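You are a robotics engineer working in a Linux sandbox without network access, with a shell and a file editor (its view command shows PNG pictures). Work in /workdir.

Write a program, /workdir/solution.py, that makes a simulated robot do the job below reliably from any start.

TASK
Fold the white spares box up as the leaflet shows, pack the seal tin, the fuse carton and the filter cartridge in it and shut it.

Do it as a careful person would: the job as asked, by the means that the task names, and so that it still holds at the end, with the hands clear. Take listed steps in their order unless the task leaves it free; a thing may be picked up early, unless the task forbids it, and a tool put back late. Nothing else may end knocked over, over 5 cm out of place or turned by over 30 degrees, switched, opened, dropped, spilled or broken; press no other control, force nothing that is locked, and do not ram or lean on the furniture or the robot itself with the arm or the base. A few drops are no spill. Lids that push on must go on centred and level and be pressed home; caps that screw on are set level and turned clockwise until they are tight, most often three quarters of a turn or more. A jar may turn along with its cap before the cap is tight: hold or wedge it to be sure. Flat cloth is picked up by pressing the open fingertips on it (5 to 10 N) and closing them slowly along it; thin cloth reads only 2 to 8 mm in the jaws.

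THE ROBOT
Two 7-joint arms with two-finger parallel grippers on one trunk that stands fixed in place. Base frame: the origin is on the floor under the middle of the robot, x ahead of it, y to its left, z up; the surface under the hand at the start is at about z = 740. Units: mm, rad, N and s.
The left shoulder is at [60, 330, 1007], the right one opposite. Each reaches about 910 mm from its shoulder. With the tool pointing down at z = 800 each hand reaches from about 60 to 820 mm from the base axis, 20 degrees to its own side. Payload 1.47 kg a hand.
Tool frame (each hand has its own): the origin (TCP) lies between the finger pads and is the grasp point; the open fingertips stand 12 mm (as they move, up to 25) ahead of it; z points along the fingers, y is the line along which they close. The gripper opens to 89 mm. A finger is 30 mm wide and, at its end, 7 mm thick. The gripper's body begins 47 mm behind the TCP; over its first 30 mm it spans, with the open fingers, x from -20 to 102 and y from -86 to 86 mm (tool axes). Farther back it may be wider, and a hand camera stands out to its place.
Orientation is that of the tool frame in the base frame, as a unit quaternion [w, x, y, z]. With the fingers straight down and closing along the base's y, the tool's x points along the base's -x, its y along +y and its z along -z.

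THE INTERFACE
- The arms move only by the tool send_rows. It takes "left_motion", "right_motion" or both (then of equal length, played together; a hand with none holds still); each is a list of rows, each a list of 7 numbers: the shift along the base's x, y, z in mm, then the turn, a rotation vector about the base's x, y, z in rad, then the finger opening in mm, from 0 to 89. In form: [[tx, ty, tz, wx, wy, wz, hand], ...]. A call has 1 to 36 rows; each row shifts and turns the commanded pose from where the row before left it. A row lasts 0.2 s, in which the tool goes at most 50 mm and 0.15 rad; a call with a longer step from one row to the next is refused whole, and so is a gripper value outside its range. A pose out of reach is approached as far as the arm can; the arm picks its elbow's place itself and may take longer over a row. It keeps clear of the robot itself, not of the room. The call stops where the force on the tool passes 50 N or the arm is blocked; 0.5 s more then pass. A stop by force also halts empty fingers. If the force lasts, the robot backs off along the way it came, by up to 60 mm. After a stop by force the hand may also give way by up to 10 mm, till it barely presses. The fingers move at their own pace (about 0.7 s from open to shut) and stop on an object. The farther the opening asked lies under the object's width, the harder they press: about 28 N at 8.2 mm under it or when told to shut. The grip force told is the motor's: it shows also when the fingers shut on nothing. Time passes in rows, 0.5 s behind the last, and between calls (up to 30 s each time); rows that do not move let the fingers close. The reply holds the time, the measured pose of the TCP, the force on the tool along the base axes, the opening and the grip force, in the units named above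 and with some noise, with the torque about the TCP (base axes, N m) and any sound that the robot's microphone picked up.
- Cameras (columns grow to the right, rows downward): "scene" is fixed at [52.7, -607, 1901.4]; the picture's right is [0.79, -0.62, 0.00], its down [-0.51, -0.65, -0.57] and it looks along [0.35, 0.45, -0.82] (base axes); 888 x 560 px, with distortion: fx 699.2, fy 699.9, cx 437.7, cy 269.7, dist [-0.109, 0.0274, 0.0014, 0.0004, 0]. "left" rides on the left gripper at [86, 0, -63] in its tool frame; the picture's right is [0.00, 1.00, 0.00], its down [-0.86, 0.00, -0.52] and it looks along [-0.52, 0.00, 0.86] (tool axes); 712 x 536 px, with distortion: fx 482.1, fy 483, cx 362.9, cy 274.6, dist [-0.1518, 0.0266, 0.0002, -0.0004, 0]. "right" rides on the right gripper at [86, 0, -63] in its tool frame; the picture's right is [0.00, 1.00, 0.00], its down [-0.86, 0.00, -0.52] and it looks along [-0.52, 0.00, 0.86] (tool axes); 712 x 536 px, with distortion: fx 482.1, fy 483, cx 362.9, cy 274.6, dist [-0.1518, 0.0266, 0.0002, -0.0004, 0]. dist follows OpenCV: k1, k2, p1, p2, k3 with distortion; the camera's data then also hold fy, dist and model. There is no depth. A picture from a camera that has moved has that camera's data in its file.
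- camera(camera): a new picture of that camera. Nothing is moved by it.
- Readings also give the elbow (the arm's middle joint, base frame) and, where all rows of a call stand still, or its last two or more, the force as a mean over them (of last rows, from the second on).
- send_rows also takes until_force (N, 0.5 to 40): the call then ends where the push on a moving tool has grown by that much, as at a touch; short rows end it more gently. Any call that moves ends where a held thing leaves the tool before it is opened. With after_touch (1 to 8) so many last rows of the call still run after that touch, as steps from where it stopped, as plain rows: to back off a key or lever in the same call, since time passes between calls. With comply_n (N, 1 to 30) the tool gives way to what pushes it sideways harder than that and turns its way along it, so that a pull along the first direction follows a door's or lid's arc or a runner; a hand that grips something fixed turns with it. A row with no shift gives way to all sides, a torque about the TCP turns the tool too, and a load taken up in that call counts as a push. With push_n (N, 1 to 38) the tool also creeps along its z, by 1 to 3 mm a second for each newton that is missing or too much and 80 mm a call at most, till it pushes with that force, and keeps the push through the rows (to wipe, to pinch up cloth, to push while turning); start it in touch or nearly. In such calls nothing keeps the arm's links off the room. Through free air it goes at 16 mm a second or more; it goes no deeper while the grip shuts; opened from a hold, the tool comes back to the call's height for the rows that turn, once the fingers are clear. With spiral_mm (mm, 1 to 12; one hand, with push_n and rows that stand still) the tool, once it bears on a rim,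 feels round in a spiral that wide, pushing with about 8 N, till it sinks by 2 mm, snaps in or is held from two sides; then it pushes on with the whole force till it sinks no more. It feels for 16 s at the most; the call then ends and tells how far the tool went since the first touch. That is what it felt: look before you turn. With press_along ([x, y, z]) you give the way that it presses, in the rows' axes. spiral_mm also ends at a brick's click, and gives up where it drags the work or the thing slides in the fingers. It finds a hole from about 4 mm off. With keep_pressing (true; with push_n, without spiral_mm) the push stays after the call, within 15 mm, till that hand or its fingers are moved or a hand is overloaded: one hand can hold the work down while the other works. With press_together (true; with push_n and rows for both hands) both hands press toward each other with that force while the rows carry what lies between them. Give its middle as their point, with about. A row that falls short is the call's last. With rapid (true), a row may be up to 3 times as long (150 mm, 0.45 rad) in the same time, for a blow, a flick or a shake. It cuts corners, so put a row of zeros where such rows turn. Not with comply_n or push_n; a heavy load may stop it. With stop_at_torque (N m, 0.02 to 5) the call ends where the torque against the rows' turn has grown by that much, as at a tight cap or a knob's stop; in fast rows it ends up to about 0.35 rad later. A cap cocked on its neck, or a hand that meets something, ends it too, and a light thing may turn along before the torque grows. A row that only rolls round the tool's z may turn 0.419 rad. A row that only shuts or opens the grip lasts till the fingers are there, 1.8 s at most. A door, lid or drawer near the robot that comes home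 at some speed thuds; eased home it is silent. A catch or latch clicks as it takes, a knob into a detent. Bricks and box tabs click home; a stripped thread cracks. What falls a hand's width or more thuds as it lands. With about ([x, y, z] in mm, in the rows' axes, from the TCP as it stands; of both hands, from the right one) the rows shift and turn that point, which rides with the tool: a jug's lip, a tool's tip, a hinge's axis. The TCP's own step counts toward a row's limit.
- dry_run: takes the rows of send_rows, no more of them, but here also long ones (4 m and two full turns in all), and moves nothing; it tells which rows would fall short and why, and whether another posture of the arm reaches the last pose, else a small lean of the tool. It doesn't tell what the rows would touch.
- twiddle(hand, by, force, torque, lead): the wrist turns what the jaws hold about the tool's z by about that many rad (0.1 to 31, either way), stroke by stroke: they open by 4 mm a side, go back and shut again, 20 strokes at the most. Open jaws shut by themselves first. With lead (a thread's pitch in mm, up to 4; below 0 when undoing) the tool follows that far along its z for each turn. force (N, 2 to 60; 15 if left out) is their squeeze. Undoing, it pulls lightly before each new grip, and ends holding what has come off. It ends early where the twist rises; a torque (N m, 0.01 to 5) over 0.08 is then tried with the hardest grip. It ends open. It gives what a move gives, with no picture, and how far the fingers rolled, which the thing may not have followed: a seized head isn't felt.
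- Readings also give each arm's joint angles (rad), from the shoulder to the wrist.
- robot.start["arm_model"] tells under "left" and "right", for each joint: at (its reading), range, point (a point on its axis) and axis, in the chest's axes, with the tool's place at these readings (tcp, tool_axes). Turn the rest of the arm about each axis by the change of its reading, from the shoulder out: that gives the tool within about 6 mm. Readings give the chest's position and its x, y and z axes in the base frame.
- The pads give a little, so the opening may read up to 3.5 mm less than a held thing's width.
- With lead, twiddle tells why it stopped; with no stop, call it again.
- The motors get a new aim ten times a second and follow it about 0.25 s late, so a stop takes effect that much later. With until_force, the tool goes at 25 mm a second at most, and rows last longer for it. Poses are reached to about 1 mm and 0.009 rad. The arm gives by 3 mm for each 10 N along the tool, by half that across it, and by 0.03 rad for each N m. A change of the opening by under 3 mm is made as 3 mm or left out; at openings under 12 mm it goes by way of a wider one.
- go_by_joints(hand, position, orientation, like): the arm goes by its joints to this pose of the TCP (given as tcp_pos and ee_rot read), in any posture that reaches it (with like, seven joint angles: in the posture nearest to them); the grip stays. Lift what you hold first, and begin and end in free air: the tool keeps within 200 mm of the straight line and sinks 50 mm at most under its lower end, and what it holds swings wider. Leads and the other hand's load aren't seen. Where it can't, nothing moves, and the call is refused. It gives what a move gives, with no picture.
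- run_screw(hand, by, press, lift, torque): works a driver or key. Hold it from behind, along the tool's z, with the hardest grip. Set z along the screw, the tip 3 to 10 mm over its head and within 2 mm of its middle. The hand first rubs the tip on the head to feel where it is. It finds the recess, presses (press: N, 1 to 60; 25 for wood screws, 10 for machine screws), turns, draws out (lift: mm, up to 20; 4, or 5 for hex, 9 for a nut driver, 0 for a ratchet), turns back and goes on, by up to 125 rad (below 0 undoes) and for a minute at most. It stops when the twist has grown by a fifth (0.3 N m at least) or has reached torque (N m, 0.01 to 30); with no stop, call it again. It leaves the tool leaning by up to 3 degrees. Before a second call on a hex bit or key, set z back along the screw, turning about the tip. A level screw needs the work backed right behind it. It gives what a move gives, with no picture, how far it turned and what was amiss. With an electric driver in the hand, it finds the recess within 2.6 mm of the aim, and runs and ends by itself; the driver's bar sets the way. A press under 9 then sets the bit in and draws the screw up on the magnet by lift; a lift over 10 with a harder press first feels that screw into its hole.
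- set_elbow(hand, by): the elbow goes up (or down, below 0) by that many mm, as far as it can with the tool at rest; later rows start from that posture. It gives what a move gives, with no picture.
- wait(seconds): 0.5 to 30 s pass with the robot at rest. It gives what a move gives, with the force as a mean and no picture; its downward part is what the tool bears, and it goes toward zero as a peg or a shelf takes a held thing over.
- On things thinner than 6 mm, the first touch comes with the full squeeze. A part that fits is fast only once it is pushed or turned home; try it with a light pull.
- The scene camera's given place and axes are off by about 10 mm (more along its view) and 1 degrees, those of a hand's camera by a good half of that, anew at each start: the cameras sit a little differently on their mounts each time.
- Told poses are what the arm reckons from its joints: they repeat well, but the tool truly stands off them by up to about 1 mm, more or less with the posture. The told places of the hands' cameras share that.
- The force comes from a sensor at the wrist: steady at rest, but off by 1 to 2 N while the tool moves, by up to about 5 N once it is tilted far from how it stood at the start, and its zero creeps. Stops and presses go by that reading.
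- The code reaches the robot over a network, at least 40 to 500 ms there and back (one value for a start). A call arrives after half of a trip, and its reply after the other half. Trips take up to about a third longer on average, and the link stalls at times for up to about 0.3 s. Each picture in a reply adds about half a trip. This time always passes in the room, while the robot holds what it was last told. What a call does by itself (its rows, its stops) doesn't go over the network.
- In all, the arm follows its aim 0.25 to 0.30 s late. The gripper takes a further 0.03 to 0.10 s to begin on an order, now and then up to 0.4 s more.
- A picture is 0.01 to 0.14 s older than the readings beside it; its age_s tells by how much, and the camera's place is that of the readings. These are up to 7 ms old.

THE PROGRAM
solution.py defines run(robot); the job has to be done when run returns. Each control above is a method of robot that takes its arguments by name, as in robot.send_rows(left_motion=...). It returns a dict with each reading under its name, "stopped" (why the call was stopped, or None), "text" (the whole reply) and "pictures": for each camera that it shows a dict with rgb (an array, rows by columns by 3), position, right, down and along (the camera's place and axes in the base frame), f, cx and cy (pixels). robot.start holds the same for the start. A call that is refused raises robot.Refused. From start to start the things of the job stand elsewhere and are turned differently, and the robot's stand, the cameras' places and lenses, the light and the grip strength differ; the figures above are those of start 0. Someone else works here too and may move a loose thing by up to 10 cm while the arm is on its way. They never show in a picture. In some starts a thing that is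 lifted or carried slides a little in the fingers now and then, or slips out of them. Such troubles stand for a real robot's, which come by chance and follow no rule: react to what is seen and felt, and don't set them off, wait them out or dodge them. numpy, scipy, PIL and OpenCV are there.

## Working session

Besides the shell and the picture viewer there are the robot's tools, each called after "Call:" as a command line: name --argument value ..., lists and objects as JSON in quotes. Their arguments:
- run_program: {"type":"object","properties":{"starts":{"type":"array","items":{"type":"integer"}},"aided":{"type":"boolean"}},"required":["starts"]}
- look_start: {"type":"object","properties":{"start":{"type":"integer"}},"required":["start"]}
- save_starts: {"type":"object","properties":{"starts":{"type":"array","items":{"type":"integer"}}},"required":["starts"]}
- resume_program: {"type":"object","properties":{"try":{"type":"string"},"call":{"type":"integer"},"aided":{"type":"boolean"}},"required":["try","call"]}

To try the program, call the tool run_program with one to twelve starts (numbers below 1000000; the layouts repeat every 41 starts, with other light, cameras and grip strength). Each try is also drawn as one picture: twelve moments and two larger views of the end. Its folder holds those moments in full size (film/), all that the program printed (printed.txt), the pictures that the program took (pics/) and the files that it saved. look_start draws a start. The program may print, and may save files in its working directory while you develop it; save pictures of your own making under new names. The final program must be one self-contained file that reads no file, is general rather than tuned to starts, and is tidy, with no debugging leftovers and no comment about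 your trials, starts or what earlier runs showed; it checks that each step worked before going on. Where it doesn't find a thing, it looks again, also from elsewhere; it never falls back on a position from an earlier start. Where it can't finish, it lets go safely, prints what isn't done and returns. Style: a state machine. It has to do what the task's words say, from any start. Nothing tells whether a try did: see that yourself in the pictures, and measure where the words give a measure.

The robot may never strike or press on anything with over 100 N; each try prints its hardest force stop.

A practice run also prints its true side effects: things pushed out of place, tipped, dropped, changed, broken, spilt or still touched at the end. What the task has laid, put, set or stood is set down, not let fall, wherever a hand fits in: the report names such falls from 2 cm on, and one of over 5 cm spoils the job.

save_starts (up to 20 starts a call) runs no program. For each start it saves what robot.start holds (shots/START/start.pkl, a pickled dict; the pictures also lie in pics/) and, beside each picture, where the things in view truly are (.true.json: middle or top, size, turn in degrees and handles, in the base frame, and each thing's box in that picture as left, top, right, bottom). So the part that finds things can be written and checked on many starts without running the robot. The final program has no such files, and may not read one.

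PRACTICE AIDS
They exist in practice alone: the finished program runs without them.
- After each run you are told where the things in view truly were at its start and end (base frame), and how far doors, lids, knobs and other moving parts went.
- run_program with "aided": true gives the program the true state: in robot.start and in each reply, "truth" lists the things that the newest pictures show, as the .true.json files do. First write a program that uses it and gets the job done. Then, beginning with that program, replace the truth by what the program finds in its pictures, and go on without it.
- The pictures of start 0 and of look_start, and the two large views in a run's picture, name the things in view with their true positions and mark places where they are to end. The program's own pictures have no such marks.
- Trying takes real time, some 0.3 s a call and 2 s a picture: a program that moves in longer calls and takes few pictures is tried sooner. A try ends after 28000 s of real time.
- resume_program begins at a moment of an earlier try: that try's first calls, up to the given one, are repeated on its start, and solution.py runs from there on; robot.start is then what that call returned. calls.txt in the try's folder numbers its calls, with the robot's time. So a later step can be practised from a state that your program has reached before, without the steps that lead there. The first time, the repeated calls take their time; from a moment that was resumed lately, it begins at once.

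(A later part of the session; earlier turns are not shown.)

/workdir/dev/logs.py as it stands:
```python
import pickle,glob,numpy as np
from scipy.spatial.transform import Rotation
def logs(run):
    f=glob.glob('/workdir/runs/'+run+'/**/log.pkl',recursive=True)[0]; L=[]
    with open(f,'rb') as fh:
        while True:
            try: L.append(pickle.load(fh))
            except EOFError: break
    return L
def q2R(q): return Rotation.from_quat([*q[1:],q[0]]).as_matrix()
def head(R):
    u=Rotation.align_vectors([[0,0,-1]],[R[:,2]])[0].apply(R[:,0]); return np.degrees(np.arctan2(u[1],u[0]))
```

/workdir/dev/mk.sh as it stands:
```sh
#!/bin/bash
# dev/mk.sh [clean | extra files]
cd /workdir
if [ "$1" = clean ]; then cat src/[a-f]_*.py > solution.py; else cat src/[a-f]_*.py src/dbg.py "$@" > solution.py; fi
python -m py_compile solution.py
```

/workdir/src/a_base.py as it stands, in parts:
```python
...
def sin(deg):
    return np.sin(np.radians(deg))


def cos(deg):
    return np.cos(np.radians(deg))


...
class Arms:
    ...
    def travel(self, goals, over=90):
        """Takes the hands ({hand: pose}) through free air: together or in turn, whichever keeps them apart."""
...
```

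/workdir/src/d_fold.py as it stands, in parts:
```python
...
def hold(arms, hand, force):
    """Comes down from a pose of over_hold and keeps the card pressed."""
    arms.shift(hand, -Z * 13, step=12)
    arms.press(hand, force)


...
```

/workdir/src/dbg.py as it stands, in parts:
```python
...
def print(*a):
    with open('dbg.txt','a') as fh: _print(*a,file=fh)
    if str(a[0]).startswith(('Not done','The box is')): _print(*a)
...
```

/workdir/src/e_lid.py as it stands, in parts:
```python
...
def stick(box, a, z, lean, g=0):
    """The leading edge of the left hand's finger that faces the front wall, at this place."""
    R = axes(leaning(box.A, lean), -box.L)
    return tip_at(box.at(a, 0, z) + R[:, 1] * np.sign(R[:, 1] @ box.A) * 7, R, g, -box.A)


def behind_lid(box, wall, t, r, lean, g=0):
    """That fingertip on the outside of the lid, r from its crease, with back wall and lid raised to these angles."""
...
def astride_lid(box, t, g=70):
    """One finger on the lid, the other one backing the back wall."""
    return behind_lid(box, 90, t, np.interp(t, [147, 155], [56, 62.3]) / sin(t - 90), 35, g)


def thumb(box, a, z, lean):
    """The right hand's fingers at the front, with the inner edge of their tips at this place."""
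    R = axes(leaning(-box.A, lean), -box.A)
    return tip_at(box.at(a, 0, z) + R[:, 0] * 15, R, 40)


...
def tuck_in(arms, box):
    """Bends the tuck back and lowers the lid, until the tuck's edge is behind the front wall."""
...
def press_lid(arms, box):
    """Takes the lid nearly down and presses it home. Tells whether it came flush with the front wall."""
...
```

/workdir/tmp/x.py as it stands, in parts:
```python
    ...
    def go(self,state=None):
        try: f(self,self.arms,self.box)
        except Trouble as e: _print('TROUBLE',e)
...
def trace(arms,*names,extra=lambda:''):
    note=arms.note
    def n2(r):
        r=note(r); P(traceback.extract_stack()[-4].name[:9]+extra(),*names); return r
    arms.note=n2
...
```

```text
truly, at the start (base frame, mm): white spares box middle [522.0, 93.0, 741.0], turned -85.0 degrees; seal tin middle [495.0, -168.0, 750.0], turned 32.0 degrees; white spares box inside top [524.0, 93.0, 743.0], turned -85.0 degrees; fuse carton middle [384.0, -198.0, 750.0], turned -92.0 degrees; filter cartridge middle [567.0, -125.0, 750.0], turned -179.0 degrees; white spares box left front ear middle [420.0, 191.0, 741.0], turned to -0.0 degrees (shut 90.0, open 0.0); white spares box left side middle [512.0, 200.0, 741.0], turned to -0.0 degrees (shut 90.0, open 0.0); white spares box front wall middle [430.0, 85.0, 741.0], turned to -0.0 degrees (shut 90.0, open 0.0); white spares box wall top middle [402.0, 82.0, 741.0], turned to -0.0 degrees (shut 90.0, open 0.0); white spares box inner wall middle [373.0, 79.0, 741.0], turned to -0.0 degrees (shut 90.0, open 0.0); white spares box right front ear middle [440.0, -22.0, 741.0], turned to -0.0 degrees (shut 90.0, open 0.0); white spares box left back ear middle [604.0, 208.0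, 741.0], turned to 0.0 degrees (shut 90.0, open 0.0); white spares box right side middle [532.0, -14.0, 741.0], turned to -0.0 degrees (shut 90.0, open 0.0); white spares box back wall middle [614.0, 101.0, 741.0], turned to -0.0 degrees (shut 90.0, open 0.0); box leaflet middle [771.0, -244.0, 873.0], turned -90.0 degrees; worn seal middle [422.0, 388.0, 745.0], turned 90.0 degrees
truly, at the end (base frame, mm): white spares box middle [466.0, 21.0, 741.0], turned 1.0 degrees; knurled piston nut middle [492.0, 513.0, 872.0], turned -90.0 degrees; follower plate middle [492.0, 513.0, 858.0], turned 90.0 degrees; new seal middle [492.0, 513.0, 847.0], turned 90.0 degrees; guide ring middle [492.0, 513.0, 834.0], turned 90.0 degrees; new seal middle [492.0, 513.0, 820.0], turned 90.0 degrees; worn seal middle [422.0, 388.0, 745.0], turned 90.0 degrees; grease tub middle [232.0, -520.0, 764.0], turned -90.0 degrees; worn seal middle [512.0, 388.0, 745.0], turned 90.0 degrees; care caddy middle [412.0, -645.0, 750.0], turned -90.0 degrees; oil bottle middle [232.0, -668.0, 785.0], turned -90.0 degrees; scrap tray middle [492.0, 653.0, 754.0], turned -90.0 degrees
truly, parts that move: white spares box left front ear turns from 90 (shut) to 0 (open) degrees: -0 at the start, -25.7 to 154.4 on the way, 89.6 at the end; white spares box left side turns from 90 (shut) to 0 (open) degrees: -0 at the start, -0 to 146.3 on the way, 90.1 at the end; white spares box front wall turns from 90 (shut) to 0 (open) degrees: -0 at the start, -0.1 to 90.5 on the way, 89.4 at the end; white spares box wall top turns from 90 (shut) to 0 (open) degrees: -0 at the start, -0 to 97.6 on the way, 91.5 at the end; white spares box inner wall turns from 90 (shut) to 0 (open) degrees: -0 at the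 start, -0 to 109.7 on the way, 87.8 at the end; white spares box right front ear turns from 90 (shut) to 0 (open) degrees: -0 at the start, -25.1 to 154.6 on the way, 89.6 at the end; white spares box left back ear turns from 90 (shut) to 0 (open) degrees: 0 at the start, -25.7 to 164.8 on the way, 89.5 at the end; white spares box right side turns from 90 (shut) to 0 (open) degrees: -0 at the start, -0 to 146.2 on the way, 89.9 at the end
The box is folded, packed and shut.

start 837: the program ran to its end; ended at 754 s after 387 calls; force stops 0; side effects: none; picture: runs/102_start837/film.png
truly, at the start (base frame, mm): white spares box middle [484.0, 144.0, 741.0], turned -72.0 degrees; seal tin middle [492.0, -67.0, 750.0], turned 102.0 degrees; white spares box inside top [485.0, 145.0, 743.0], turned -72.0 degrees; fuse carton middle [338.0, -28.0, 750.0], turned -45.0 degrees; filter cartridge middle [581.0, -60.0, 750.0], turned 153.0 degrees; knurled piston nut middle [492.0, 513.0, 872.0], turned -90.0 degrees; follower plate middle [492.0, 513.0, 858.0], turned 90.0 degrees; new seal middle [492.0, 513.0, 847.0], turned 90.0 degrees; guide ring middle [492.0, 513.0, 834.0], turned 90.0 degrees; new seal middle [492.0, 513.0, 820.0], turned 90.0 degrees; worn seal middle [512.0, 388.0, 745.0], turned 90.0 degrees; white spares box left back ear middle [539.0, 274.0, 741.0], turned to 0.0 degrees (shut 90.0, open 0.0); white spares box left lid wing middle [629.0, 291.0, 741.0], turned to 0.0 degrees (shut 90.0, open 0.0); worn seal middle [422.0, 388.0, 745.0], turned 90.0 degrees; white spares box left side middle [451.0, 246.0, 741.0], turned to -0.0 degrees (shut 90.0, open 0.0); box leaflet middle [754.0, -222.0, 873.0], turned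 -90.0 degrees
truly, at the end (base frame, mm): white spares box middle [469.0, 21.0, 741.0], turned -1.0 degrees; worn seal middle [422.0, 388.0, 745.0], turned 90.0 degrees; grease tub middle [232.0, -520.0, 764.0], turned -90.0 degrees; worn seal middle [512.0, 388.0, 745.0], turned 90.0 degrees; care caddy middle [412.0, -645.0, 750.0], turned -90.0 degrees; oil bottle middle [232.0, -668.0, 785.0], turned -90.0 degrees; scrap tray middle [492.0, 653.0, 754.0], turned -90.0 degrees
truly, parts that move: white spares box left back ear turns from 90 (shut) to 0 (open) degrees: 0 at the start, -25.3 to 162.7 on the way, 89.4 at the end; white spares box left lid wing turns from 90 (shut) to 0 (open) degrees: 0 at the start, -0.1 to 172 on the way, 97.1 at the end; white spares box left side turns from 90 (shut) to 0 (open) degrees: -0 at the start, -0 to 146.2 on the way, 89.3 at the end; white spares box left front ear turns from 90 (shut) to 0 (open) degrees: -0 at the start, -25.4 to 152.8 on the way, 89.6 at the end; white spares box front wall turns from 90 (shut) to 0 (open) degrees: -0 at the start, -0.1 to 90.5 on the way, 89.4 at the end; white spares box wall top turns from 90 (shut) to 0 (open) degrees: -0 at the start, -0 to 98.4 on the way, 90.4 at the end; white spares box back wall turns from 90 (shut) to 0 (open) degrees: -0 at the start, -0.5 to 90.5 on the way, 87.5 at the end; white spares box right side turns from 90 (shut) to 0 (open) degrees: -0 at the start, -0 to 146 on the way, 89.8 at the end
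The box is folded, packed and shut.

start 838: the program ran to its end; ended at 723 s after 331 calls; force stops 0; side effects: none; picture: runs/102_start838/film.png
truly, at the start (base frame, mm): white spares box middle [460.0, 173.0, 741.0], turned -84.0 degrees; seal tin middle [407.0, -59.0, 750.0], turned -41.0 degrees; white spares box inside top [461.0, 173.0, 743.0], turned -84.0 degrees; fuse carton middle [559.0, -133.0, 750.0], turned -4.0 degrees; filter cartridge middle [410.0, -140.0, 750.0], turned -43.0 degrees; white spares box front wall middle [368.0, 163.0, 741.0], turned to -0.0 degrees (shut 90.0, open 0.0); white spares box left side middle [449.0, 279.0, 741.0], turned to -0.0 degrees (shut 90.0, open 0.0); white spares box left front ear middle [357.0, 270.0, 741.0], turned to -0.0 degrees (shut 90.0, open 0.0); white spares box wall top middle [339.0, 160.0, 741.0], turned to -0.0 degrees (shut 90.0, open 0.0); white spares box inner wall middle [311.0, 157.0, 741.0], turned to -0.0 degrees (shut 90.0, open 0.0); white spares box back wall middle [551.0, 182.0, 741.0], turned to -0.0 degrees (shut 90.0, open 0.0); white spares box left back ear middle [540.0, 288.0, 741.0], turned to 0.0 degrees (shut 90.0, open 0.0); white spares box right side middle [470.0, 66.0, 741.0], turned to -0.0 degrees (shut 90.0, open 0.0); white spares box right front ear middle [378.0, 57.0, 741.0], turned to -0.0 degrees (shut 90.0, open 0.0); worn seal middle [422.0, 388.0, 745.0], turned 90.0 degrees; knurled piston nut middle [492.0, 513.0, 872.0], turned -90.0 degrees
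truly, at the end (base frame, mm): white spares box middle [465.0, 21.0, 741.0], turned 2.0 degrees; knurled piston nut middle [492.0, 513.0, 872.0], turned -90.0 degrees; follower plate middle [492.0, 513.0, 858.0], turned 90.0 degrees; new seal middle [492.0, 513.0, 847.0], turned 90.0 degrees; guide ring middle [492.0, 513.0, 834.0], turned 90.0 degrees; new seal middle [492.0, 513.0, 820.0], turned 90.0 degrees; worn seal middle [422.0, 388.0, 745.0], turned 90.0 degrees; grease tub middle [232.0, -520.0, 764.0], turned -90.0 degrees; worn seal middle [512.0, 388.0, 745.0], turned 90.0 degrees; care caddy middle [412.0, -645.0, 750.0], turned -90.0 degrees; oil bottle middle [232.0, -668.0, 785.0], turned -90.0 degrees; scrap tray middle [492.0, 653.0, 754.0], turned -90.0 degrees
truly, parts that move: white spares box front wall turns from 90 (shut) to 0 (open) degrees: -0 at the start, -0.1 to 90.5 on the way, 89.4 at the end; white spares box left side turns from 90 (shut) to 0 (open) degrees: -0 at the start, -0 to 146.3 on the way, 89.8 at the end; white spares box left front ear turns from 90 (shut) to 0 (open) degrees: -0 at the start, -25.4 to 153.9 on the way, 89.6 at the end; white spares box wall top turns from 90 (shut) to 0 (open) degrees: -0 at the start, -0 to 97.3 on the way, 90.8 at the end; white spares box inner wall turns from 90 (shut) to 0 (open) degrees: -0 at the start, -0 to 109.5 on the way, 88.4 at the end; white spares box back wall turns from 90 (shut) to 0 (open) degrees: -0 at the start, -0.2 to 90.5 on the way, 87.6 at the end; white spares box left back ear turns from 90 (shut) to 0 (open) degrees: 0 at the start, -25.3 to 162.5 on the way, 89.5 at the end; white spares box right side turns from 90 (shut) to 0 (open) degrees: -0 at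 the start, -0.1 to 145.5 on the way, 90 at the end
The box is folded, packed and shut.

start 839: the program ran to its end; ended at 689 s after 374 calls; force stops 0; side effects: none; picture: runs/102_start839/film.png
truly, at the start (base frame, mm): white spares box middle [497.0, 161.0, 741.0], turned -103.0 degrees; seal tin middle [528.0, -172.0, 750.0], turned 33.0 degrees; white spares box inside top [498.0, 161.0, 743.0], turned -103.0 degrees; fuse carton middle [404.0, -10.0, 750.0], turned -161.0 degrees; filter cartridge middle [637.0, -87.0, 750.0], turned 172.0 degrees; knurled piston nut middle [592.0, 513.0, 872.0], turned -90.0 degrees; follower plate middle [592.0, 512.0, 858.0], turned 90.0 degrees; new seal middle [592.0, 512.0, 847.0], turned 90.0 degrees; guide ring middle [592.0, 512.0, 834.0], turned 90.0 degrees; new seal middle [592.0, 512.0, 820.0], turned 90.0 degrees; white spares box left side middle [520.0, 266.0, 741.0], turned to -0.0 degrees (shut 90.0, open 0.0); worn seal middle [522.0, 388.0, 745.0], turned 90.0 degrees; worn seal middle [612.0, 388.0, 745.0], turned 90.0 degrees; white spares box left back ear middle [609.0, 245.0, 741.0], turned to 0.0 degrees (shut 90.0, open 0.0); white spares box left front ear middle [430.0, 286.0, 741.0], turned to -0.0 degrees (shut 90.0, open 0.0); white spares box right side middle [473.0, 56.0, 741.0], turned to -0.0 degrees (shut 90.0, open 0.0)
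truly, at the end (base frame, mm): white spares box middle [513.0, -70.0, 741.0], turned 0.0 degrees; white spares box inside top [513.0, -68.0, 743.0], turned 0.0 degrees; knurled piston nut middle [592.0, 513.0, 872.0], turned -90.0 degrees; follower plate middle [592.0, 512.0, 858.0], turned 90.0 degrees; new seal middle [592.0, 512.0, 847.0], turned 90.0 degrees; grease tub middle [332.0, -520.0, 764.0], turned -90.0 degrees; guide ring middle [592.0, 512.0, 834.0], turned 90.0 degrees; new seal middle [592.0, 512.0, 820.0], turned 90.0 degrees; worn seal middle [522.0, 388.0, 745.0], turned 90.0 degrees; oil bottle middle [332.0, -668.0, 785.0], turned -90.0 degrees; care caddy middle [512.0, -645.0, 750.0], turned -90.0 degrees
truly, parts that move: white spares box left side turns from 90 (shut) to 0 (open) degrees: -0 at the start, -0 to 146.9 on the way, 89.3 at the end; white spares box left back ear turns from 90 (shut) to 0 (open) degrees: 0 at the start, -27.1 to 163.1 on the way, 89.5 at the end; white spares box left front ear turns from 90 (shut) to 0 (open) degrees: -0 at the start, -27.1 to 152.6 on the way, 89.6 at the end; white spares box right side turns from 90 (shut) to 0 (open) degrees: -0 at the start, -0 to 145.9 on the way, 89.3 at the end; white spares box wall top turns from 90 (shut) to 0 (open) degrees: -0 at the start, -0 to 89.5 on the way, 83.2 at the end; white spares box front wall turns from 90 (shut) to 0 (open) degrees: -0 at the start, -0 to 90.6 on the way, 89.5 at the end; white spares box inner wall turns from 90 (shut) to 0 (open) degrees: -0 at the start, -0.1 to 132.2 on the way, 97.2 at the end; white spares box right front ear turns from 90 (shut) to 0 (open) degrees: -0 at the start, -23.9 to 152 on the way, 89.6 at the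 end
The box is folded, packed and shut.

start 840: the program ran to its end; ended at 750 s after 431 calls; force stops 0; side effects: none; picture: runs/102_start840/film.png
truly, at the start (base frame, mm): white spares box middle [580.0, 123.0, 741.0], turned 66.0 degrees; seal tin middle [670.0, -108.0, 750.0], turned -144.0 degrees; white spares box inside top [578.0, 124.0, 743.0], turned 66.0 degrees; fuse carton middle [466.0, -79.0, 750.0], turned -24.0 degrees; filter cartridge middle [434.0, -173.0, 750.0], turned -100.0 degrees; white spares box lid middle [416.0, 197.0, 741.0], turned to -0.0 degrees (shut 90.0, open 0.0); white spares box back wall middle [496.0, 161.0, 741.0], turned to -0.0 degrees (shut 90.0, open 0.0); white spares box left lid wing middle [374.0, 110.0, 741.0], turned to 0.0 degrees (shut 90.0, open 0.0); white spares box left back ear middle [452.0, 63.0, 741.0], turned to 0.0 degrees (shut 90.0, open 0.0); white spares box lid flap middle [341.0, 230.0, 741.0], turned to 0.0 degrees (shut 90.0, open 0.0); white spares box right lid wing middle [453.0, 285.0, 741.0], turned to 0.0 degrees (shut 90.0, open 0.0); white spares box right back ear middle [540.0, 258.0, 741.0], turned to 0.0 degrees (shut 90.0, open 0.0); white spares box left side middle [536.0, 25.0, 741.0], turned to -0.0 degrees (shut 90.0, open 0.0); white spares box right side middle [624.0, 221.0, 741.0], turned to -0.0 degrees (shut 90.0, open 0.0); worn seal middle [472.0, 388.0, 745.0], turned 90.0 degrees; white spares box front wall middle [664.0, 85.0, 741.0], turned to -0.0 degrees (shut 90.0, open 0.0)
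truly, at the end (base frame, mm): white spares box middle [466.0, 21.0, 741.0], turned -1.0 degrees; knurled piston nut middle [542.0, 513.0, 872.0], turned -90.0 degrees; new seal middle [542.0, 513.0, 820.0], turned 90.0 degrees; grease tub middle [282.0, -520.0, 764.0], turned -90.0 degrees; worn seal middle [472.0, 388.0, 745.0], turned 90.0 degrees; worn seal middle [562.0, 388.0, 745.0], turned 90.0 degrees; care caddy middle [462.0, -645.0, 750.0], turned -90.0 degrees; oil bottle middle [282.0, -668.0, 785.0], turned -90.0 degrees
truly, parts that move: white spares box lid turns from 90 (shut) to 0 (open) degrees: -0 at the start, -0.2 to 92.3 on the way, 92.3 at the end; white spares box back wall turns from 90 (shut) to 0 (open) degrees: -0 at the start, -0.6 to 90.5 on the way, 87.5 at the end; white spares box left lid wing turns from 90 (shut) to 0 (open) degrees: 0 at the start, -0.1 to 172 on the way, 97.1 at the end; white spares box left back ear turns from 90 (shut) to 0 (open) degrees: 0 at the start, -25.2 to 162.2 on the way, 89.4 at the end; white spares box lid flap turns from 90 (shut) to 0 (open) degrees: 0 at the start, 0 to 104 on the way, 87.1 at the end; white spares box right lid wing turns from 90 (shut) to 0 (open) degrees: 0 at the start, -0.1 to 172 on the way, 97.6 at the end; white spares box right back ear turns from 90 (shut) to 0 (open) degrees: 0 at the start, -23 to 162.2 on the way, 89.4 at the end; white spares box left side turns from 90 (shut) to 0 (open) degrees: -0 at the start, -0.1 to 146.2 on the way, 89.3 at the end
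The box is folded, packed and shut.

start 841: the program ran to its end; ended at 757 s after 363 calls; force stops 2, the hardest at 50 N; side effects: none; picture: runs/102_start841/film.png
truly, at the start (base frame, mm): white spares box middle [385.0, 100.0, 741.0], turned -88.0 degrees; seal tin middle [424.0, -128.0, 750.0], turned -60.0 degrees; white spares box inside top [387.0, 100.0, 743.0], turned -88.0 degrees; fuse carton middle [331.0, -146.0, 750.0], turned -96.0 degrees; filter cartridge middle [520.0, -154.0, 750.0], turned 75.0 degrees; white spares box left back ear middle [473.0, 211.0, 741.0], turned to 0.0 degrees (shut 90.0, open 0.0); white spares box back wall middle [478.0, 104.0, 741.0], turned to -0.0 degrees (shut 90.0, open 0.0); white spares box left side middle [381.0, 207.0, 741.0], turned to -0.0 degrees (shut 90.0, open 0.0); white spares box left lid wing middle [564.0, 204.0, 741.0], turned to 0.0 degrees (shut 90.0, open 0.0); white spares box lid middle [565.0, 108.0, 741.0], turned to -0.0 degrees (shut 90.0, open 0.0); white spares box front wall middle [293.0, 96.0, 741.0], turned to -0.0 degrees (shut 90.0, open 0.0); white spares box left front ear middle [289.0, 203.0, 741.0], turned to -0.0 degrees (shut 90.0, open 0.0); white spares box right back ear middle [481.0, -3.0, 741.0], turned to 0.0 degrees (shut 90.0, open 0.0); white spares box right side middle [390.0, -7.0, 741.0], turned to -0.0 degrees (shut 90.0, open 0.0); worn seal middle [422.0, 338.0, 745.0], turned 90.0 degrees; white spares box wall top middle [264.0, 95.0, 741.0], turned to -0.0 degrees (shut 90.0, open 0.0)
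truly, at the end (base frame, mm): white spares box middle [458.0, -11.0, 741.0], turned 1.0 degrees; knurled piston nut middle [492.0, 463.0, 872.0], turned -90.0 degrees; follower plate middle [492.0, 463.0, 858.0], turned 90.0 degrees; new seal middle [492.0, 463.0, 847.0], turned 90.0 degrees; guide ring middle [492.0, 463.0, 834.0], turned 90.0 degrees; new seal middle [492.0, 463.0, 820.0], turned 90.0 degrees; worn seal middle [422.0, 338.0, 745.0], turned 90.0 degrees; worn seal middle [512.0, 338.0, 745.0], turned 90.0 degrees; grease tub middle [232.0, -570.0, 764.0], turned -90.0 degrees; scrap tray middle [492.0, 603.0, 754.0], turned -90.0 degrees; care caddy middle [412.0, -695.0, 750.0], turned -90.0 degrees
truly, parts that move: white spares box left back ear turns from 90 (shut) to 0 (open) degrees: 0 at the start, -27.8 to 161.9 on the way, 89.4 at the end; white spares box back wall turns from 90 (shut) to 0 (open) degrees: -0 at the start, -0.6 to 90.5 on the way, 87.6 at the end; white spares box left side turns from 90 (shut) to 0 (open) degrees: -0 at the start, -0 to 147.1 on the way, 89.3 at the end; white spares box left lid wing turns from 90 (shut) to 0 (open) degrees: 0 at the start, -0.1 to 172 on the way, 97.4 at the end; white spares box lid turns from 90 (shut) to 0 (open) degrees: -0 at the start, -0.1 to 92.6 on the way, 92.5 at the end; white spares box front wall turns from 90 (shut) to 0 (open) degrees: -0 at the start, -0.1 to 90.5 on the way, 89.4 at the end; white spares box left front ear turns from 90 (shut) to 0 (open) degrees: -0 at the start, -27.8 to 153.9 on the way, 89.6 at the end; white spares box right back ear turns from 90 (shut) to 0 (open) degrees: 0 at the start, -25.2 to 163.9 on the way, 89.5 at the end
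The box is folded, packed and shut.

start 842: the program ran to its end; ended at 692 s after 306 calls; force stops 1, the hardest at 50 N; side effects: none; picture: runs/102_start842/film.png
truly, at the start (base frame, mm): white spares box middle [522.0, 235.0, 741.0], turned -76.0 degrees; seal tin middle [445.0, 22.0, 750.0], turned 89.0 degrees; white spares box inside top [523.0, 235.0, 743.0], turned -76.0 degrees; fuse carton middle [370.0, 33.0, 750.0], turned -85.0 degrees; filter cartridge middle [557.0, 28.0, 750.0], turned -153.0 degrees; white spares box left front ear middle [406.0, 316.0, 741.0], turned to -0.0 degrees (shut 90.0, open 0.0); white spares box inner wall middle [376.0, 198.0, 741.0], turned to -0.0 degrees (shut 90.0, open 0.0); white spares box wall top middle [404.0, 205.0, 741.0], turned to -0.0 degrees (shut 90.0, open 0.0); white spares box front wall middle [432.0, 212.0, 741.0], turned to -0.0 degrees (shut 90.0, open 0.0); white spares box right front ear middle [458.0, 109.0, 741.0], turned to -0.0 degrees (shut 90.0, open 0.0); white spares box left side middle [495.0, 339.0, 741.0], turned to -0.0 degrees (shut 90.0, open 0.0); white spares box right side middle [548.0, 131.0, 741.0], turned to -0.0 degrees (shut 90.0, open 0.0); box leaflet middle [831.0, -119.0, 873.0], turned -89.0 degrees; worn seal middle [472.0, 488.0, 745.0], turned 90.0 degrees; white spares box left back ear middle [585.0, 361.0, 741.0], turned to 0.0 degrees (shut 90.0, open 0.0); white spares box back wall middle [611.0, 257.0, 741.0], turned to -0.0 degrees (shut 90.0, open 0.0)
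truly, at the end (base frame, mm): white spares box middle [451.0, 224.0, 741.0], turned -104.0 degrees; seal tin middle [445.0, 22.0, 750.0], turned 89.0 degrees; white spares box inside top [452.0, 223.0, 743.0], turned -104.0 degrees; fuse carton middle [370.0, 33.0, 750.0], turned -85.0 degrees; filter cartridge middle [584.0, 0.0, 750.0], turned -152.0 degrees; white spares box inner wall middle [345.0, 250.0, 807.0], turned to 6.7 degrees (shut 90.0, open 0.0); white spares box left front ear middle [393.0, 309.0, 776.0], turned to 62.5 degrees (shut 90.0, open 0.0); grease tub middle [282.0, -420.0, 764.0], turned -90.0 degrees; white spares box wall top middle [348.0, 250.0, 779.0], turned to 35.4 degrees (shut 90.0, open 0.0); white spares box left side middle [473.0, 313.0, 765.0], turned to 65.3 degrees (shut 90.0, open 0.0); oil bottle middle [282.0, -568.0, 785.0], turned -90.0 degrees; care caddy middle [462.0, -545.0, 750.0], turned -90.0 degrees; worn seal middle [472.0, 488.0, 745.0], turned 90.0 degrees; white spares box front wall middle [367.0, 245.0, 758.0], turned to 41.4 degrees (shut 90.0, open 0.0); white spares box left back ear middle [530.0, 272.0, 777.0], turned to 85.2 degrees (shut 90.0, open 0.0); white spares box right front ear middle [372.0, 183.0, 773.0], turned to 83.6 degrees (shut 90.0, open 0.0)
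truly, parts that move: white spares box left front ear turns from 90 (shut) to 0 (open) degrees: -0 at the start, -24.6 to 118 on the way, 62.5 at the end; white spares box inner wall turns from 90 (shut) to 0 (open) degrees: -0 at the start, -0 to 19.7 on the way, 6.7 at the end; white spares box wall top turns from 90 (shut) to 0 (open) degrees: -0 at the start, -0 to 79.6 on the way, 35.4 at the end; white spares box front wall turns from 90 (shut) to 0 (open) degrees: -0 at the start, -0.1 to 86.3 on the way, 41.4 at the end; white spares box right front ear turns from 90 (shut) to 0 (open) degrees: -0 at the start, -21.6 to 156.2 on the way, 83.6 at the end; white spares box left side turns from 90 (shut) to 0 (open) degrees: -0 at the start, -0 to 146 on the way, 65.3 at the end; white spares box right side turns from 90 (shut) to 0 (open) degrees: -0 at the start, -0.1 to 145 on the way, 77.8 at the end; white spares box left back ear turns from 90 (shut) to 0 (open) degrees: 0 at the start, -24.6 to 162 on the way, 85.2 at the end
Not done: folding the box, packing the spares, shutting the lid.

start 843: the program ran to its end; ended at 605 s after 335 calls; force stops 1, the hardest at 50 N; side effects: none; picture: runs/102_start843/film.png
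truly, at the start (base frame, mm): white spares box middle [530.0, 202.0, 741.0], turned -86.0 degrees; seal tin middle [353.0, -115.0, 750.0], turned 120.0 degrees; white spares box inside top [532.0, 202.0, 743.0], turned -86.0 degrees; fuse carton middle [374.0, -40.0, 750.0], turned 7.0 degrees; filter cartridge middle [515.0, -2.0, 750.0], turned 157.0 degrees; white spares box wall top middle [410.0, 193.0, 741.0], turned to -0.0 degrees (shut 90.0, open 0.0); white spares box front wall middle [438.0, 195.0, 741.0], turned to -0.0 degrees (shut 90.0, open 0.0); white spares box inner wall middle [381.0, 191.0, 741.0], turned to -0.0 degrees (shut 90.0, open 0.0); white spares box left front ear middle [431.0, 302.0, 741.0], turned to -0.0 degrees (shut 90.0, open 0.0); white spares box right front ear middle [446.0, 88.0, 741.0], turned to -0.0 degrees (shut 90.0, open 0.0); white spares box left side middle [523.0, 308.0, 741.0], turned to -0.0 degrees (shut 90.0, open 0.0); white spares box right side middle [538.0, 95.0, 741.0], turned to -0.0 degrees (shut 90.0, open 0.0); white spares box back wall middle [623.0, 208.0, 741.0], turned to -0.0 degrees (shut 90.0, open 0.0); white spares box left back ear middle [615.0, 315.0, 741.0], turned to 0.0 degrees (shut 90.0, open 0.0); worn seal middle [472.0, 438.0, 745.0], turned 90.0 degrees; white spares box right back ear middle [629.0, 101.0, 741.0], turned to 0.0 degrees (shut 90.0, open 0.0)
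truly, at the end (base frame, mm): white spares box middle [456.0, 32.0, 741.0], turned 1.0 degrees; knurled piston nut middle [542.0, 563.0, 872.0], turned -90.0 degrees; follower plate middle [542.0, 562.0, 858.0], turned 90.0 degrees; new seal middle [542.0, 562.0, 847.0], turned 90.0 degrees; guide ring middle [542.0, 562.0, 834.0], turned 90.0 degrees; grease tub middle [282.0, -470.0, 764.0], turned -90.0 degrees; new seal middle [542.0, 562.0, 820.0], turned 90.0 degrees; worn seal middle [472.0, 438.0, 745.0], turned 90.0 degrees; care caddy middle [462.0, -595.0, 750.0], turned -90.0 degrees; oil bottle middle [282.0, -618.0, 785.0], turned -90.0 degrees; worn seal middle [562.0, 438.0, 745.0], turned 90.0 degrees
truly, parts that move: white spares box wall top turns from 90 (shut) to 0 (open) degrees: -0 at the start, -0 to 97.7 on the way, 91.5 at the end; white spares box front wall turns from 90 (shut) to 0 (open) degrees: -0 at the start, -0.1 to 90.5 on the way, 89.4 at the end; white spares box inner wall turns from 90 (shut) to 0 (open) degrees: -0 at the start, -0.1 to 110.2 on the way, 87.9 at the end; white spares box left front ear turns from 90 (shut) to 0 (open) degrees: -0 at the start, -27.8 to 152.9 on the way, 89.6 at the end; white spares box right front ear turns from 90 (shut) to 0 (open) degrees: -0 at the start, -25.1 to 155.6 on the way, 89.6 at the end; white spares box left side turns from 90 (shut) to 0 (open) degrees: -0 at the start, -0 to 147.1 on the way, 89.6 at the end; white spares box right side turns from 90 (shut) to 0 (open) degrees: -0 at the start, -0.1 to 146.2 on the way, 89.6 at the end; white spares box back wall turns from 90 (shut) to 0 (open) degrees: -0 at the start, -0.4 to 90.5 on the way, 87.6 at the end
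The box is folded, packed and shut.

start 844: the program ran to its end; ended at 617 s after 327 calls; force stops 0; side effects: none; picture: runs/102_start844/film.png
truly, at the start (base frame, mm): white spares box middle [420.0, 84.0, 741.0], turned -108.0 degrees; seal tin middle [621.0, -193.0, 750.0], turned 154.0 degrees; white spares box inside top [422.0, 84.0, 743.0], turned -108.0 degrees; fuse carton middle [512.0, -194.0, 750.0], turned -94.0 degrees; filter cartridge middle [378.0, -111.0, 750.0], turned 116.0 degrees; white spares box front wall middle [333.0, 113.0, 741.0], turned to -0.0 degrees (shut 90.0, open 0.0); white spares box wall top middle [305.0, 122.0, 741.0], turned to -0.0 degrees (shut 90.0, open 0.0); white spares box inner wall middle [278.0, 131.0, 741.0], turned to -0.0 degrees (shut 90.0, open 0.0); white spares box left front ear middle [366.0, 215.0, 741.0], turned to -0.0 degrees (shut 90.0, open 0.0); white spares box left side middle [454.0, 186.0, 741.0], turned to -0.0 degrees (shut 90.0, open 0.0); white spares box right front ear middle [299.0, 11.0, 741.0], turned to -0.0 degrees (shut 90.0, open 0.0); white spares box right side middle [387.0, -18.0, 741.0], turned to -0.0 degrees (shut 90.0, open 0.0); white spares box back wall middle [508.0, 56.0, 741.0], turned to -0.0 degrees (shut 90.0, open 0.0); white spares box left back ear middle [541.0, 158.0, 741.0], turned to 0.0 degrees (shut 90.0, open 0.0); white spares box right back ear middle [475.0, -46.0, 741.0], turned to 0.0 degrees (shut 90.0, open 0.0); white spares box lid middle [591.0, 29.0, 741.0], turned to -0.0 degrees (shut 90.0, open 0.0)
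truly, at the end (base frame, mm): white spares box middle [466.0, 22.0, 741.0], turned 0.0 degrees; grease tub middle [282.0, -520.0, 764.0], turned -90.0 degrees; care caddy middle [462.0, -645.0, 750.0], turned -90.0 degrees; oil bottle middle [282.0, -668.0, 785.0], turned -90.0 degrees
truly, parts that move: white spares box front wall turns from 90 (shut) to 0 (open) degrees: -0 at the start, -0.1 to 90.5 on the way, 89.4 at the end; white spares box wall top turns from 90 (shut) to 0 (open) degrees: -0 at the start, -0 to 98.6 on the way, 89.1 at the end; white spares box inner wall turns from 90 (shut) to 0 (open) degrees: -0 at the start, -0 to 109.6 on the way, 90.2 at the end; white spares box left front ear turns from 90 (shut) to 0 (open) degrees: -0 at the start, -26.3 to 154.6 on the way, 89.6 at the end; white spares box left side turns from 90 (shut) to 0 (open) degrees: -0 at the start, -0 to 146.6 on the way, 89.3 at the end; white spares box right front ear turns from 90 (shut) to 0 (open) degrees: -0 at the start, -22.8 to 153 on the way, 89.6 at the end; white spares box right side turns from 90 (shut) to 0 (open) degrees: -0 at the start, -0 to 145.3 on the way, 90.2 at the end; white spares box back wall turns from 90 (shut) to 0 (open) degrees: -0 at the start, -0.3 to 90.5 on the way, 87.5 at the end
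The box is folded, packed and shut.
```

```bash
cd /workdir; for s in 829 842; do echo == $s; grep -v '^plan' runs/102_start$s/dbg.txt | cut -c1-170; done; grep -H "Trouble\|STOP" runs/102_start8{34,35,36,37,38,39,40,41,43,44}/dbg.txt | cut -c10-150
```

```text
== 829
survey #2 t6  @577,-41,46
Trouble in survey: it found no way there; nothing moved
survey #22 t47 err -2,2,-0.3 
drag #36 t72  @525,39,14
inspect_tray #41 t79 err -0,1,0.4 
drag #55 t101  @510,54,3
inspect_tray #60 t106 err -1,1,0.1 
drag #74 t126  @506,57,1
inspect_tray #79 t131 err -0,1,-0.0 
raise_sides #111 t191  LBE=-8 LFE=-8 LS=76 RBE=-8 RFE=-9 RS=76 @507,57,1
inspect_tray #118 t200 err 0,1,0.1 @506,57,1
fold_ears #152 t271  LBE=84 LFE=81 LS=77 RBE=83 RFE=83 RS=77 @507,57,1
inspect_tray #159 t279 err 1,1,0.0 @505,58,1
raise_front #185 t328  FW=41 IW=6 LS=75 RS=76 WT=36 @508,57,1
inspect_tray #191 t337 err -0,1,-0.0 FW=40 @506,58,1
   heard #208 click, click ['press_tabs', 'shift']
roll_front #210 t376  FW=89 IW=90 LFE=90 LS=90 RFE=90 RS=90 WT=89 @506,56,1
inspect_tray #215 t386 err 0,1,0.2 
pack #228 t409  
pack #241 t436  
pack #253 t460  
pack #253 t460  
turn_tray #260 t476  IW=91 WT=88 @503,-59,90
inspect_lid #265 t481 err -0,2,0.0 
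crease #303 t559  LLW=98 LF=47 RLW=98 RS=89 @506,-59,90
inspect_lid #310 t568 err -0,3,0.4 @505,-60,90
raise_lid #320 t590  BW=18 LLW=97 RS=90
inspect_lid #325 t597 err -1,2,0.7 
   STOP #333 stopped in row 17 (left hand): the force on the tool passed its limit at 50 N (the reading ['close_lid', 'bring_lid_over', 'push']
close_lid #333 t621  BW=91 FW=90 IW=90 LBE=97 LS=89 RBE=97 RS=89 WT=89 @514,-59,89 TILT35
Trouble in close_lid: the arm was stopped stopped in row 17 (left hand): the force on the tool passed its limit at 50 N (the readings are from after the stop); the comman
inspect_shut #344 t636 err -1,1,0.5 BW=38 FW=89 LBE=85 RBE=87 @515,-83,89
close_lid #353 t662  BW=90 FW=90 LBE=90 lid=56 RBE=90 @516,-83,89
tuck_lid #368 t687  BW=87 FW=89 IW=91 LBE=89 lid=87 LF=91 RBE=89 @516,-84,89
inspect_shut #374 t696 err -1,1,0.5 
catch_lid #376 t703  
tuck_lid #389 t726  WT=88 @516,-88,89
inspect_shut #395 t737 err -0,1,-0.4 
catch_lid #397 t743  
tuck_lid #410 t766  @517,-92,88
inspect_shut #416 t776 err -1,1,0.3 RLW=97
Giving up at catch_lid.
Not done: shutting the lid.
== 842
survey #13 t35 err -2,-2,0.1 @522,235,14
drag #26 t64  RBE=1 @468,221,2
inspect_tray #31 t71 err 1,-1,0.1 
drag #44 t98  @455,220,0
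inspect_tray #49 t104 err 0,-1,0.2 
raise_sides #82 t184  LBE=-10 LFE=-10 LS=79 RBE=-9 RFE=-9 RS=78 @457,221,0
inspect_tray #89 t196 err 0,-3,1.2 @456,220,0
   STOP #99 stopped in row 5 (left hand): the force on the tool passed its limit at 50 N (the readings ['fold_ears', 'fold_ear']
fold_ears #99 t221  LFE=118 LS=75 @495,212,-24
Trouble in fold_ears: the arm was stopped stopped in row 5 (left hand): the force on the tool passed its limit at 50 N (the readings are from after the stop); the command
inspect_tray #110 t246 err 1,0,0.3 LFE=63 LS=67 @496,212,-24
Trouble in inspect_tray: the box is not where it was left
inspect_tray #120 t267 err 1,-0,0.3 
drag #131 t293  LFE=62 RS=77 @468,229,-22
inspect_tray #136 t301 err 1,-1,0.9 
drag #146 t325  @452,226,-17
inspect_tray #151 t331 err 2,-1,0.6 
drag #161 t356  @451,224,-14
inspect_tray #166 t362 err 1,-3,0.0 
make_room #176 t388  
inspect_tray #181 t394 err 2,-1,0.6 
fold_ears #210 t468  LBE=85 LS=80 RBE=86 RFE=84 RS=79 @452,224,-14
inspect_tray #217 t479 err 2,-1,0.4 @451,224,-14
raise_front #241 t537  FW=42 IW=7 LFE=63 LS=65 RS=78 WT=35 @452,223,-14
inspect_tray #247 t547 err 1,-1,0.3 FW=41 LFE=62 @451,224,-14
roll_front #248 t554  
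Trouble in roll_front: it found no way there; nothing moved
inspect_tray #258 t575 err 1,-1,0.2 
roll_front #262 t590  
Trouble in roll_front: the right hand cannot reach there
inspect_tray #272 t610 err 1,-1,0.4 
roll_front #276 t626  
Trouble in roll_front: the right hand cannot reach there
inspect_tray #286 t644 err 1,-1,0.3 
roll_front #290 t659  
Trouble in roll_front: the right hand cannot reach there
inspect_tray #300 t679 err 1,-1,0.3 
Giving up at roll_front.
Not done: folding the box, packing the spares, shutting the lid.
start838/dbg.txt:Trouble in pack: the fuse carton slipped out of the fingers
start839/dbg.txt:Trouble in raise_front: the right hand cannot reach there
start839/dbg.txt:Trouble in close_lid: the lid is caught on something
start839/dbg.txt:Trouble in inspect_shut: the box is not where it was left
start840/dbg.txt:Trouble in inspect_tray: the box is not where it was left
start841/dbg.txt:   STOP #24 stopped in row 4 (left hand): the force on the tool passed its limit at 50 N (the readings ['drag', 'slide']
start841/dbg.txt:Trouble in drag: the arm was stopped stopped in row 4 (left hand): the force on the tool passed its limit at 50 N (the readi
start841/dbg.txt:   STOP #46 stopped in row 18 (left hand): the force on the tool passed its limit at 50 N (the reading ['drag', 'slide']
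start841/dbg.txt:Trouble in drag: the arm was stopped stopped in row 18 (left hand): the force on the tool passed its limit at 50 N (the read
start843/dbg.txt:   STOP #70 stopped in row 4 (right hand): the force on the tool passed its limit at 50 N (the reading ['raise_sides', 'hold
start844/dbg.txt:Trouble in pack: the seal tin is not between the fingers
```

```bash
cd /workdir && python dev/log.py 102_start829 326 336 both | cut -c1-190; echo; python dev/log.py 102_start829 354 368 both | cut -c1-190; echo; python dev/log.py 102_start842 92 100 both | cut -c1-190; echo;  grep -n "close_lid" runs/102_start839/dbg.txt | cut -c1-150; python dev/log.py 102_start843 68 72 both | cut -c1-190
```

```text
326 t601 bring_lid_over.travel |l 273,-0,65 f=-0,-0,0 w0.0 |r -71,0,71 f=-1,0,0 w40.0   | 
327 t602 hold.shift |l 273,0,65 f=-0,0,0 w0.0 |r -71,-0,59 f=-1,1,0 w40.0   | 
328 t604 hold.press |l 273,1,65 f=-0,0,0 w0.0 |r -71,-1,53 f=-2,5,16 w41.6   | FW=90 @505,-60,91 cart@541,-77,13
329 t606 hold.press |l 273,1,65 f=0,0,0 w0.0 |r -71,0,52 f=-1,2,14 w40.8   | FW=89
330 t611 bring_lid_over.push |l 107,0,143 f=1,1,-0 w0.0 |r -72,-0,52 f=-3,2,14 w40.8   | FW=90 LS=89 lid=9 RS=89 @506,-60,90 TILT1 tin@473,-76,14 cart@506,-25,15 cart@541,-77,14
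331 t614 bring_lid_over.push |l 128,0,10 f=1,-0,0 w0.0 |r -72,-0,52 f=-2,2,15 w40.8   | BW=48 LBE=86 lid=4 RBE=86 tin@473,-75,13 cart@506,-25,13 cart@541,-77,13
332 t617 bring_lid_over.push |l 72,-0,34 f=2,-1,0 w0.0 |r -72,-1,52 f=-3,3,15 w40.8   | BW=84 LBE=89 lid=1 RBE=89 TILT1 tin@473,-75,14 cart@506,-25,15 cart@541,-77,14
333 t621 bring_lid_over.push |l 34,-8,109 f=4,2,4 w0.0 |r -87,-6,45 f=-4,0,3 w40.0 STOP  | BW=91 IW=90 LBE=97 RBE=97 WT=89 @514,-59,89 TILT35 tin@480,-92,30 cart@516,-62,52 cart@549,-96,28
334 t622 let_go.shift |l 34,-9,108 f=3,1,4 w0.0 |r -86,-7,45 f=-3,0,2 w40.0   | LBE=96 RBE=96 @515,-59,88 tin@480,-92,29 cart@517,-62,51 cart@550,-96,28
335 t623 let_go.release |l 34,-9,106 f=0,0,-0 w0.0 |r -85,-8,61 f=-1,1,0 w40.0   | BW=59 FW=89 LBE=87 RBE=87 @514,-92,89 TILT29 tin@480,-127,27 cart@516,-94,46 cart@550,-130,26
336 t624 let_go.shift |l 34,-9,106 f=0,0,0 w0.0 |r -85,-7,75 f=-1,1,0 w40.0   | lid=1 tin@480,-126,27

354 t662 tuck_in.release |l 46,0,66 f=0,0,2 w70.4 |r -85,1,59 f=-1,0,-0 w40.0 STOP  | FW=89
355 t663 tuck_in.release |l 46,0,66 f=0,0,2 w70.4 |r -85,-3,69 f=-1,0,-0 w40.0   | 
356 t665 tuck_lid.tuck_in |l 46,0,66 f=1,-0,1 w70.4 |r -126,-0,112 f=-1,0,0 w40.0   | tin@482,-115,13
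357 t666 tuck_lid.tuck_in |l 39,0,59 f=1,-1,1 w70.4 |r -126,-0,112 f=-1,1,0 w40.0   | lid=63 @516,-85,89 tin@482,-118,13 cart@518,-80,13 cart@551,-121,13
358 t670 tuck_lid.tuck_in |l 42,-0,58 f=4,1,-0 w70.7 |r -63,-0,78 f=-5,0,1 w40.0   | BW=85 LBE=89 lid=72 LF=97 RBE=89 @516,-82,89 tin@482,-115,13 cart@518,-77,13 cart@552,-118,13
359 t672 tuck_lid.tuck_in |l 41,-1,47 f=4,1,4 w71.2 |r -64,-0,57 f=-4,-1,0 w40.0   | BW=86 lid=80 LF=102 @516,-81,89 tin@482,-113,13 cart@518,-75,13 cart@552,-116,13
360 t674 tuck_lid.tuck_in |l 39,-0,46 f=-0,-0,1 w70.4 |r -90,0,65 f=-1,0,0 w40.0 STOP  | LF=94 @515,-84,90 tin@481,-116,13 cart@517,-78,13 cart@551,-119,13
361 t675 tuck_lid.tuck_in |l 39,-0,47 f=-0,1,1 w70.4 |r -95,1,97 f=-1,1,-0 w40.0   | tin@481,-117,13
362 t676 tuck_lid.press_lid |l 37,-1,39 f=-0,1,3 w70.7 |r -95,1,97 f=-1,0,-0 w40.0   | BW=87 lid=86 LF=92 @515,-84,89 cart@517,-79,13 cart@551,-120,13
363 t678 tuck_lid.press_lid |l 37,-1,39 f=-1,0,2 w70.4 |r -57,1,72 f=-1,0,0 w40.0   | lid=87 LF=91 cart@517,-78,13
364 t680 press_lid.lower |l 38,-0,39 f=-1,-0,1 w70.4 |r -57,-0,67 f=-1,2,2 w40.0 STOP  | @516,-84,89 tin@482,-117,13
365 t682 press_lid.lower |l 38,-0,39 f=0,1,1 w70.1 |r -57,-0,67 f=-1,2,4 w40.0 STOP  | IW=91
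366 t684 press_lid.shift |l 68,-0,68 f=-0,-0,0 w70.1 |r -57,-0,67 f=-1,0,3 w40.0   | 
367 t685 press_lid.shift |l 68,-0,68 f=-0,-0,0 w70.1 |r -57,1,75 f=-1,1,-1 w40.0   | 
368 t687 tuck_lid.press_lid |l 108,0,199 f=-1,-0,0 w70.1 |r -98,0,206 f=-0,1,-0 w40.0   | 

93 t206 hold.shift |l -119,148,67 f=0,1,0 w11.9 |r 1,-12,13 f=-1,-2,1 w49.6   | 
94 t208 hold.press |l -119,148,67 f=0,1,0 w11.9 |r 3,-10,9 f=-6,-8,22 w51.9   | @457,221,0
95 t210 hold.press |l -119,148,67 f=0,1,0 w11.9 |r 2,-10,9 f=-2,-2,24 w51.6   | 
96 t212 fold_ears.travel |l -120,148,66 f=0,0,-0 w11.9 |r 2,-10,9 f=-3,-2,25 w51.9   | 
97 t214 fold_ears.fold_ear |l -119,124,7 f=0,1,0 w11.9 |r 2,-10,9 f=-3,-2,25 w51.9   | 
98 t219 fold_ears.fold_ear |l -32,77,9 f=-15,6,9 w33.1 |r 14,-18,8 f=7,-7,23 w52.8   | LFE=108 LS=76 @481,214,-13
99 t221 fold_ears.fold_ear |l 2,79,10 f=-2,1,2 w34.5 |r 17,-19,9 f=-2,-2,2 w50.5 STOP  | LFE=118 LS=75 @495,212,-24
100 t223 let_go.shift |l 1,79,74 f=-0,1,0 w33.9 |r 18,-19,9 f=-1,-2,4 w49.9   | LFE=63 LS=67 @496,212,-24

29:close_lid #296 t556  BW=92 FW=91 LBE=117 lid=32 RBE=117 WT=85 @514,18,90 TILT13
30:Trouble in close_lid: the lid is caught on something
34:close_lid #327 t609  BW=90 LBE=90 lid=55 LF=40 RBE=90 @512,-58,91
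69 t116 hold.shift |l -1,120,61 f=0,0,0 w46.7 |r -1,-12,11 f=-0,0,-0 w48.3   | 
70 t118 hold.press |l -1,120,61 f=0,0,-0 w46.7 |r 1,-10,10 f=0,0,0 w48.8 STOP  | @447,181,0
71 t120 hold.press |l -1,120,62 f=0,-0,0 w46.7 |r 3,-6,8 f=-4,-5,22 w52.0   | @449,182,0
72 t121 hold.press |l -1,120,62 f=0,0,-0 w46.7 |r 2,-7,8 f=-3,-1,24 w52.0   | 
```

```bash
cd /workdir && cat > tmp/e.py <<'EOF'
@only
def e(self,arms,box):
    arms.travel({'right': thumb(box, -58, 78, 25), 'left': stick(box, 268, 70, 45)}, over=190)
    hold(arms, 'right', 24)
    trace(arms,'back wall','lid')
    rise = [(20, 24, 102), (25, 35, 100), (30, 45, 102), (38, 60, 104), (46, 75, 105), (53, 88, 106)]
    arms.go('left',stick(box, 244, 36, 45), stick(box, 222, 32, 45), *(behind_lid(box, *p, 45) for p in rise), step=15)
    arms.go('left',*[stick(box, a, z, 48) for a, z in [(120, 115), (126, 60), (124, 16)]], step=15)
    arms.go('left',*[stick(box, 68 + 40 * cos(t), 40 * sin(t), 48) for t in (24, 35, 50, 65, 80, 91)], step=7)
    for p in [(86,88,10,45),(80,84,45,45),(76,84,90,45),(90,100,88,45),(90,110,84,45),(90,120,80,42),(90,132,75,38),(90,147,69,35)]:
        arms.go('left',behind_lid(box,*p),step=8)
    arms.go('left', *(astride_lid(box, 147, g) for g in (0, 25, 50, 70)), step=4)
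    tuck_in(arms,box)
    print(press_lid(arms,box))
EOF
X="tmp/x.py tmp/e.py" python dev/res.py 102_start829 325 close_lid; grep -c . runs/102_start829/calls.txt; head -4 runs/102_start829/calls.txt
```

```text
421
1 1.7 s send_rows
2 6.1 s go_by_joints
3 7.0 s send_rows
4 7.8 s send_rows
```

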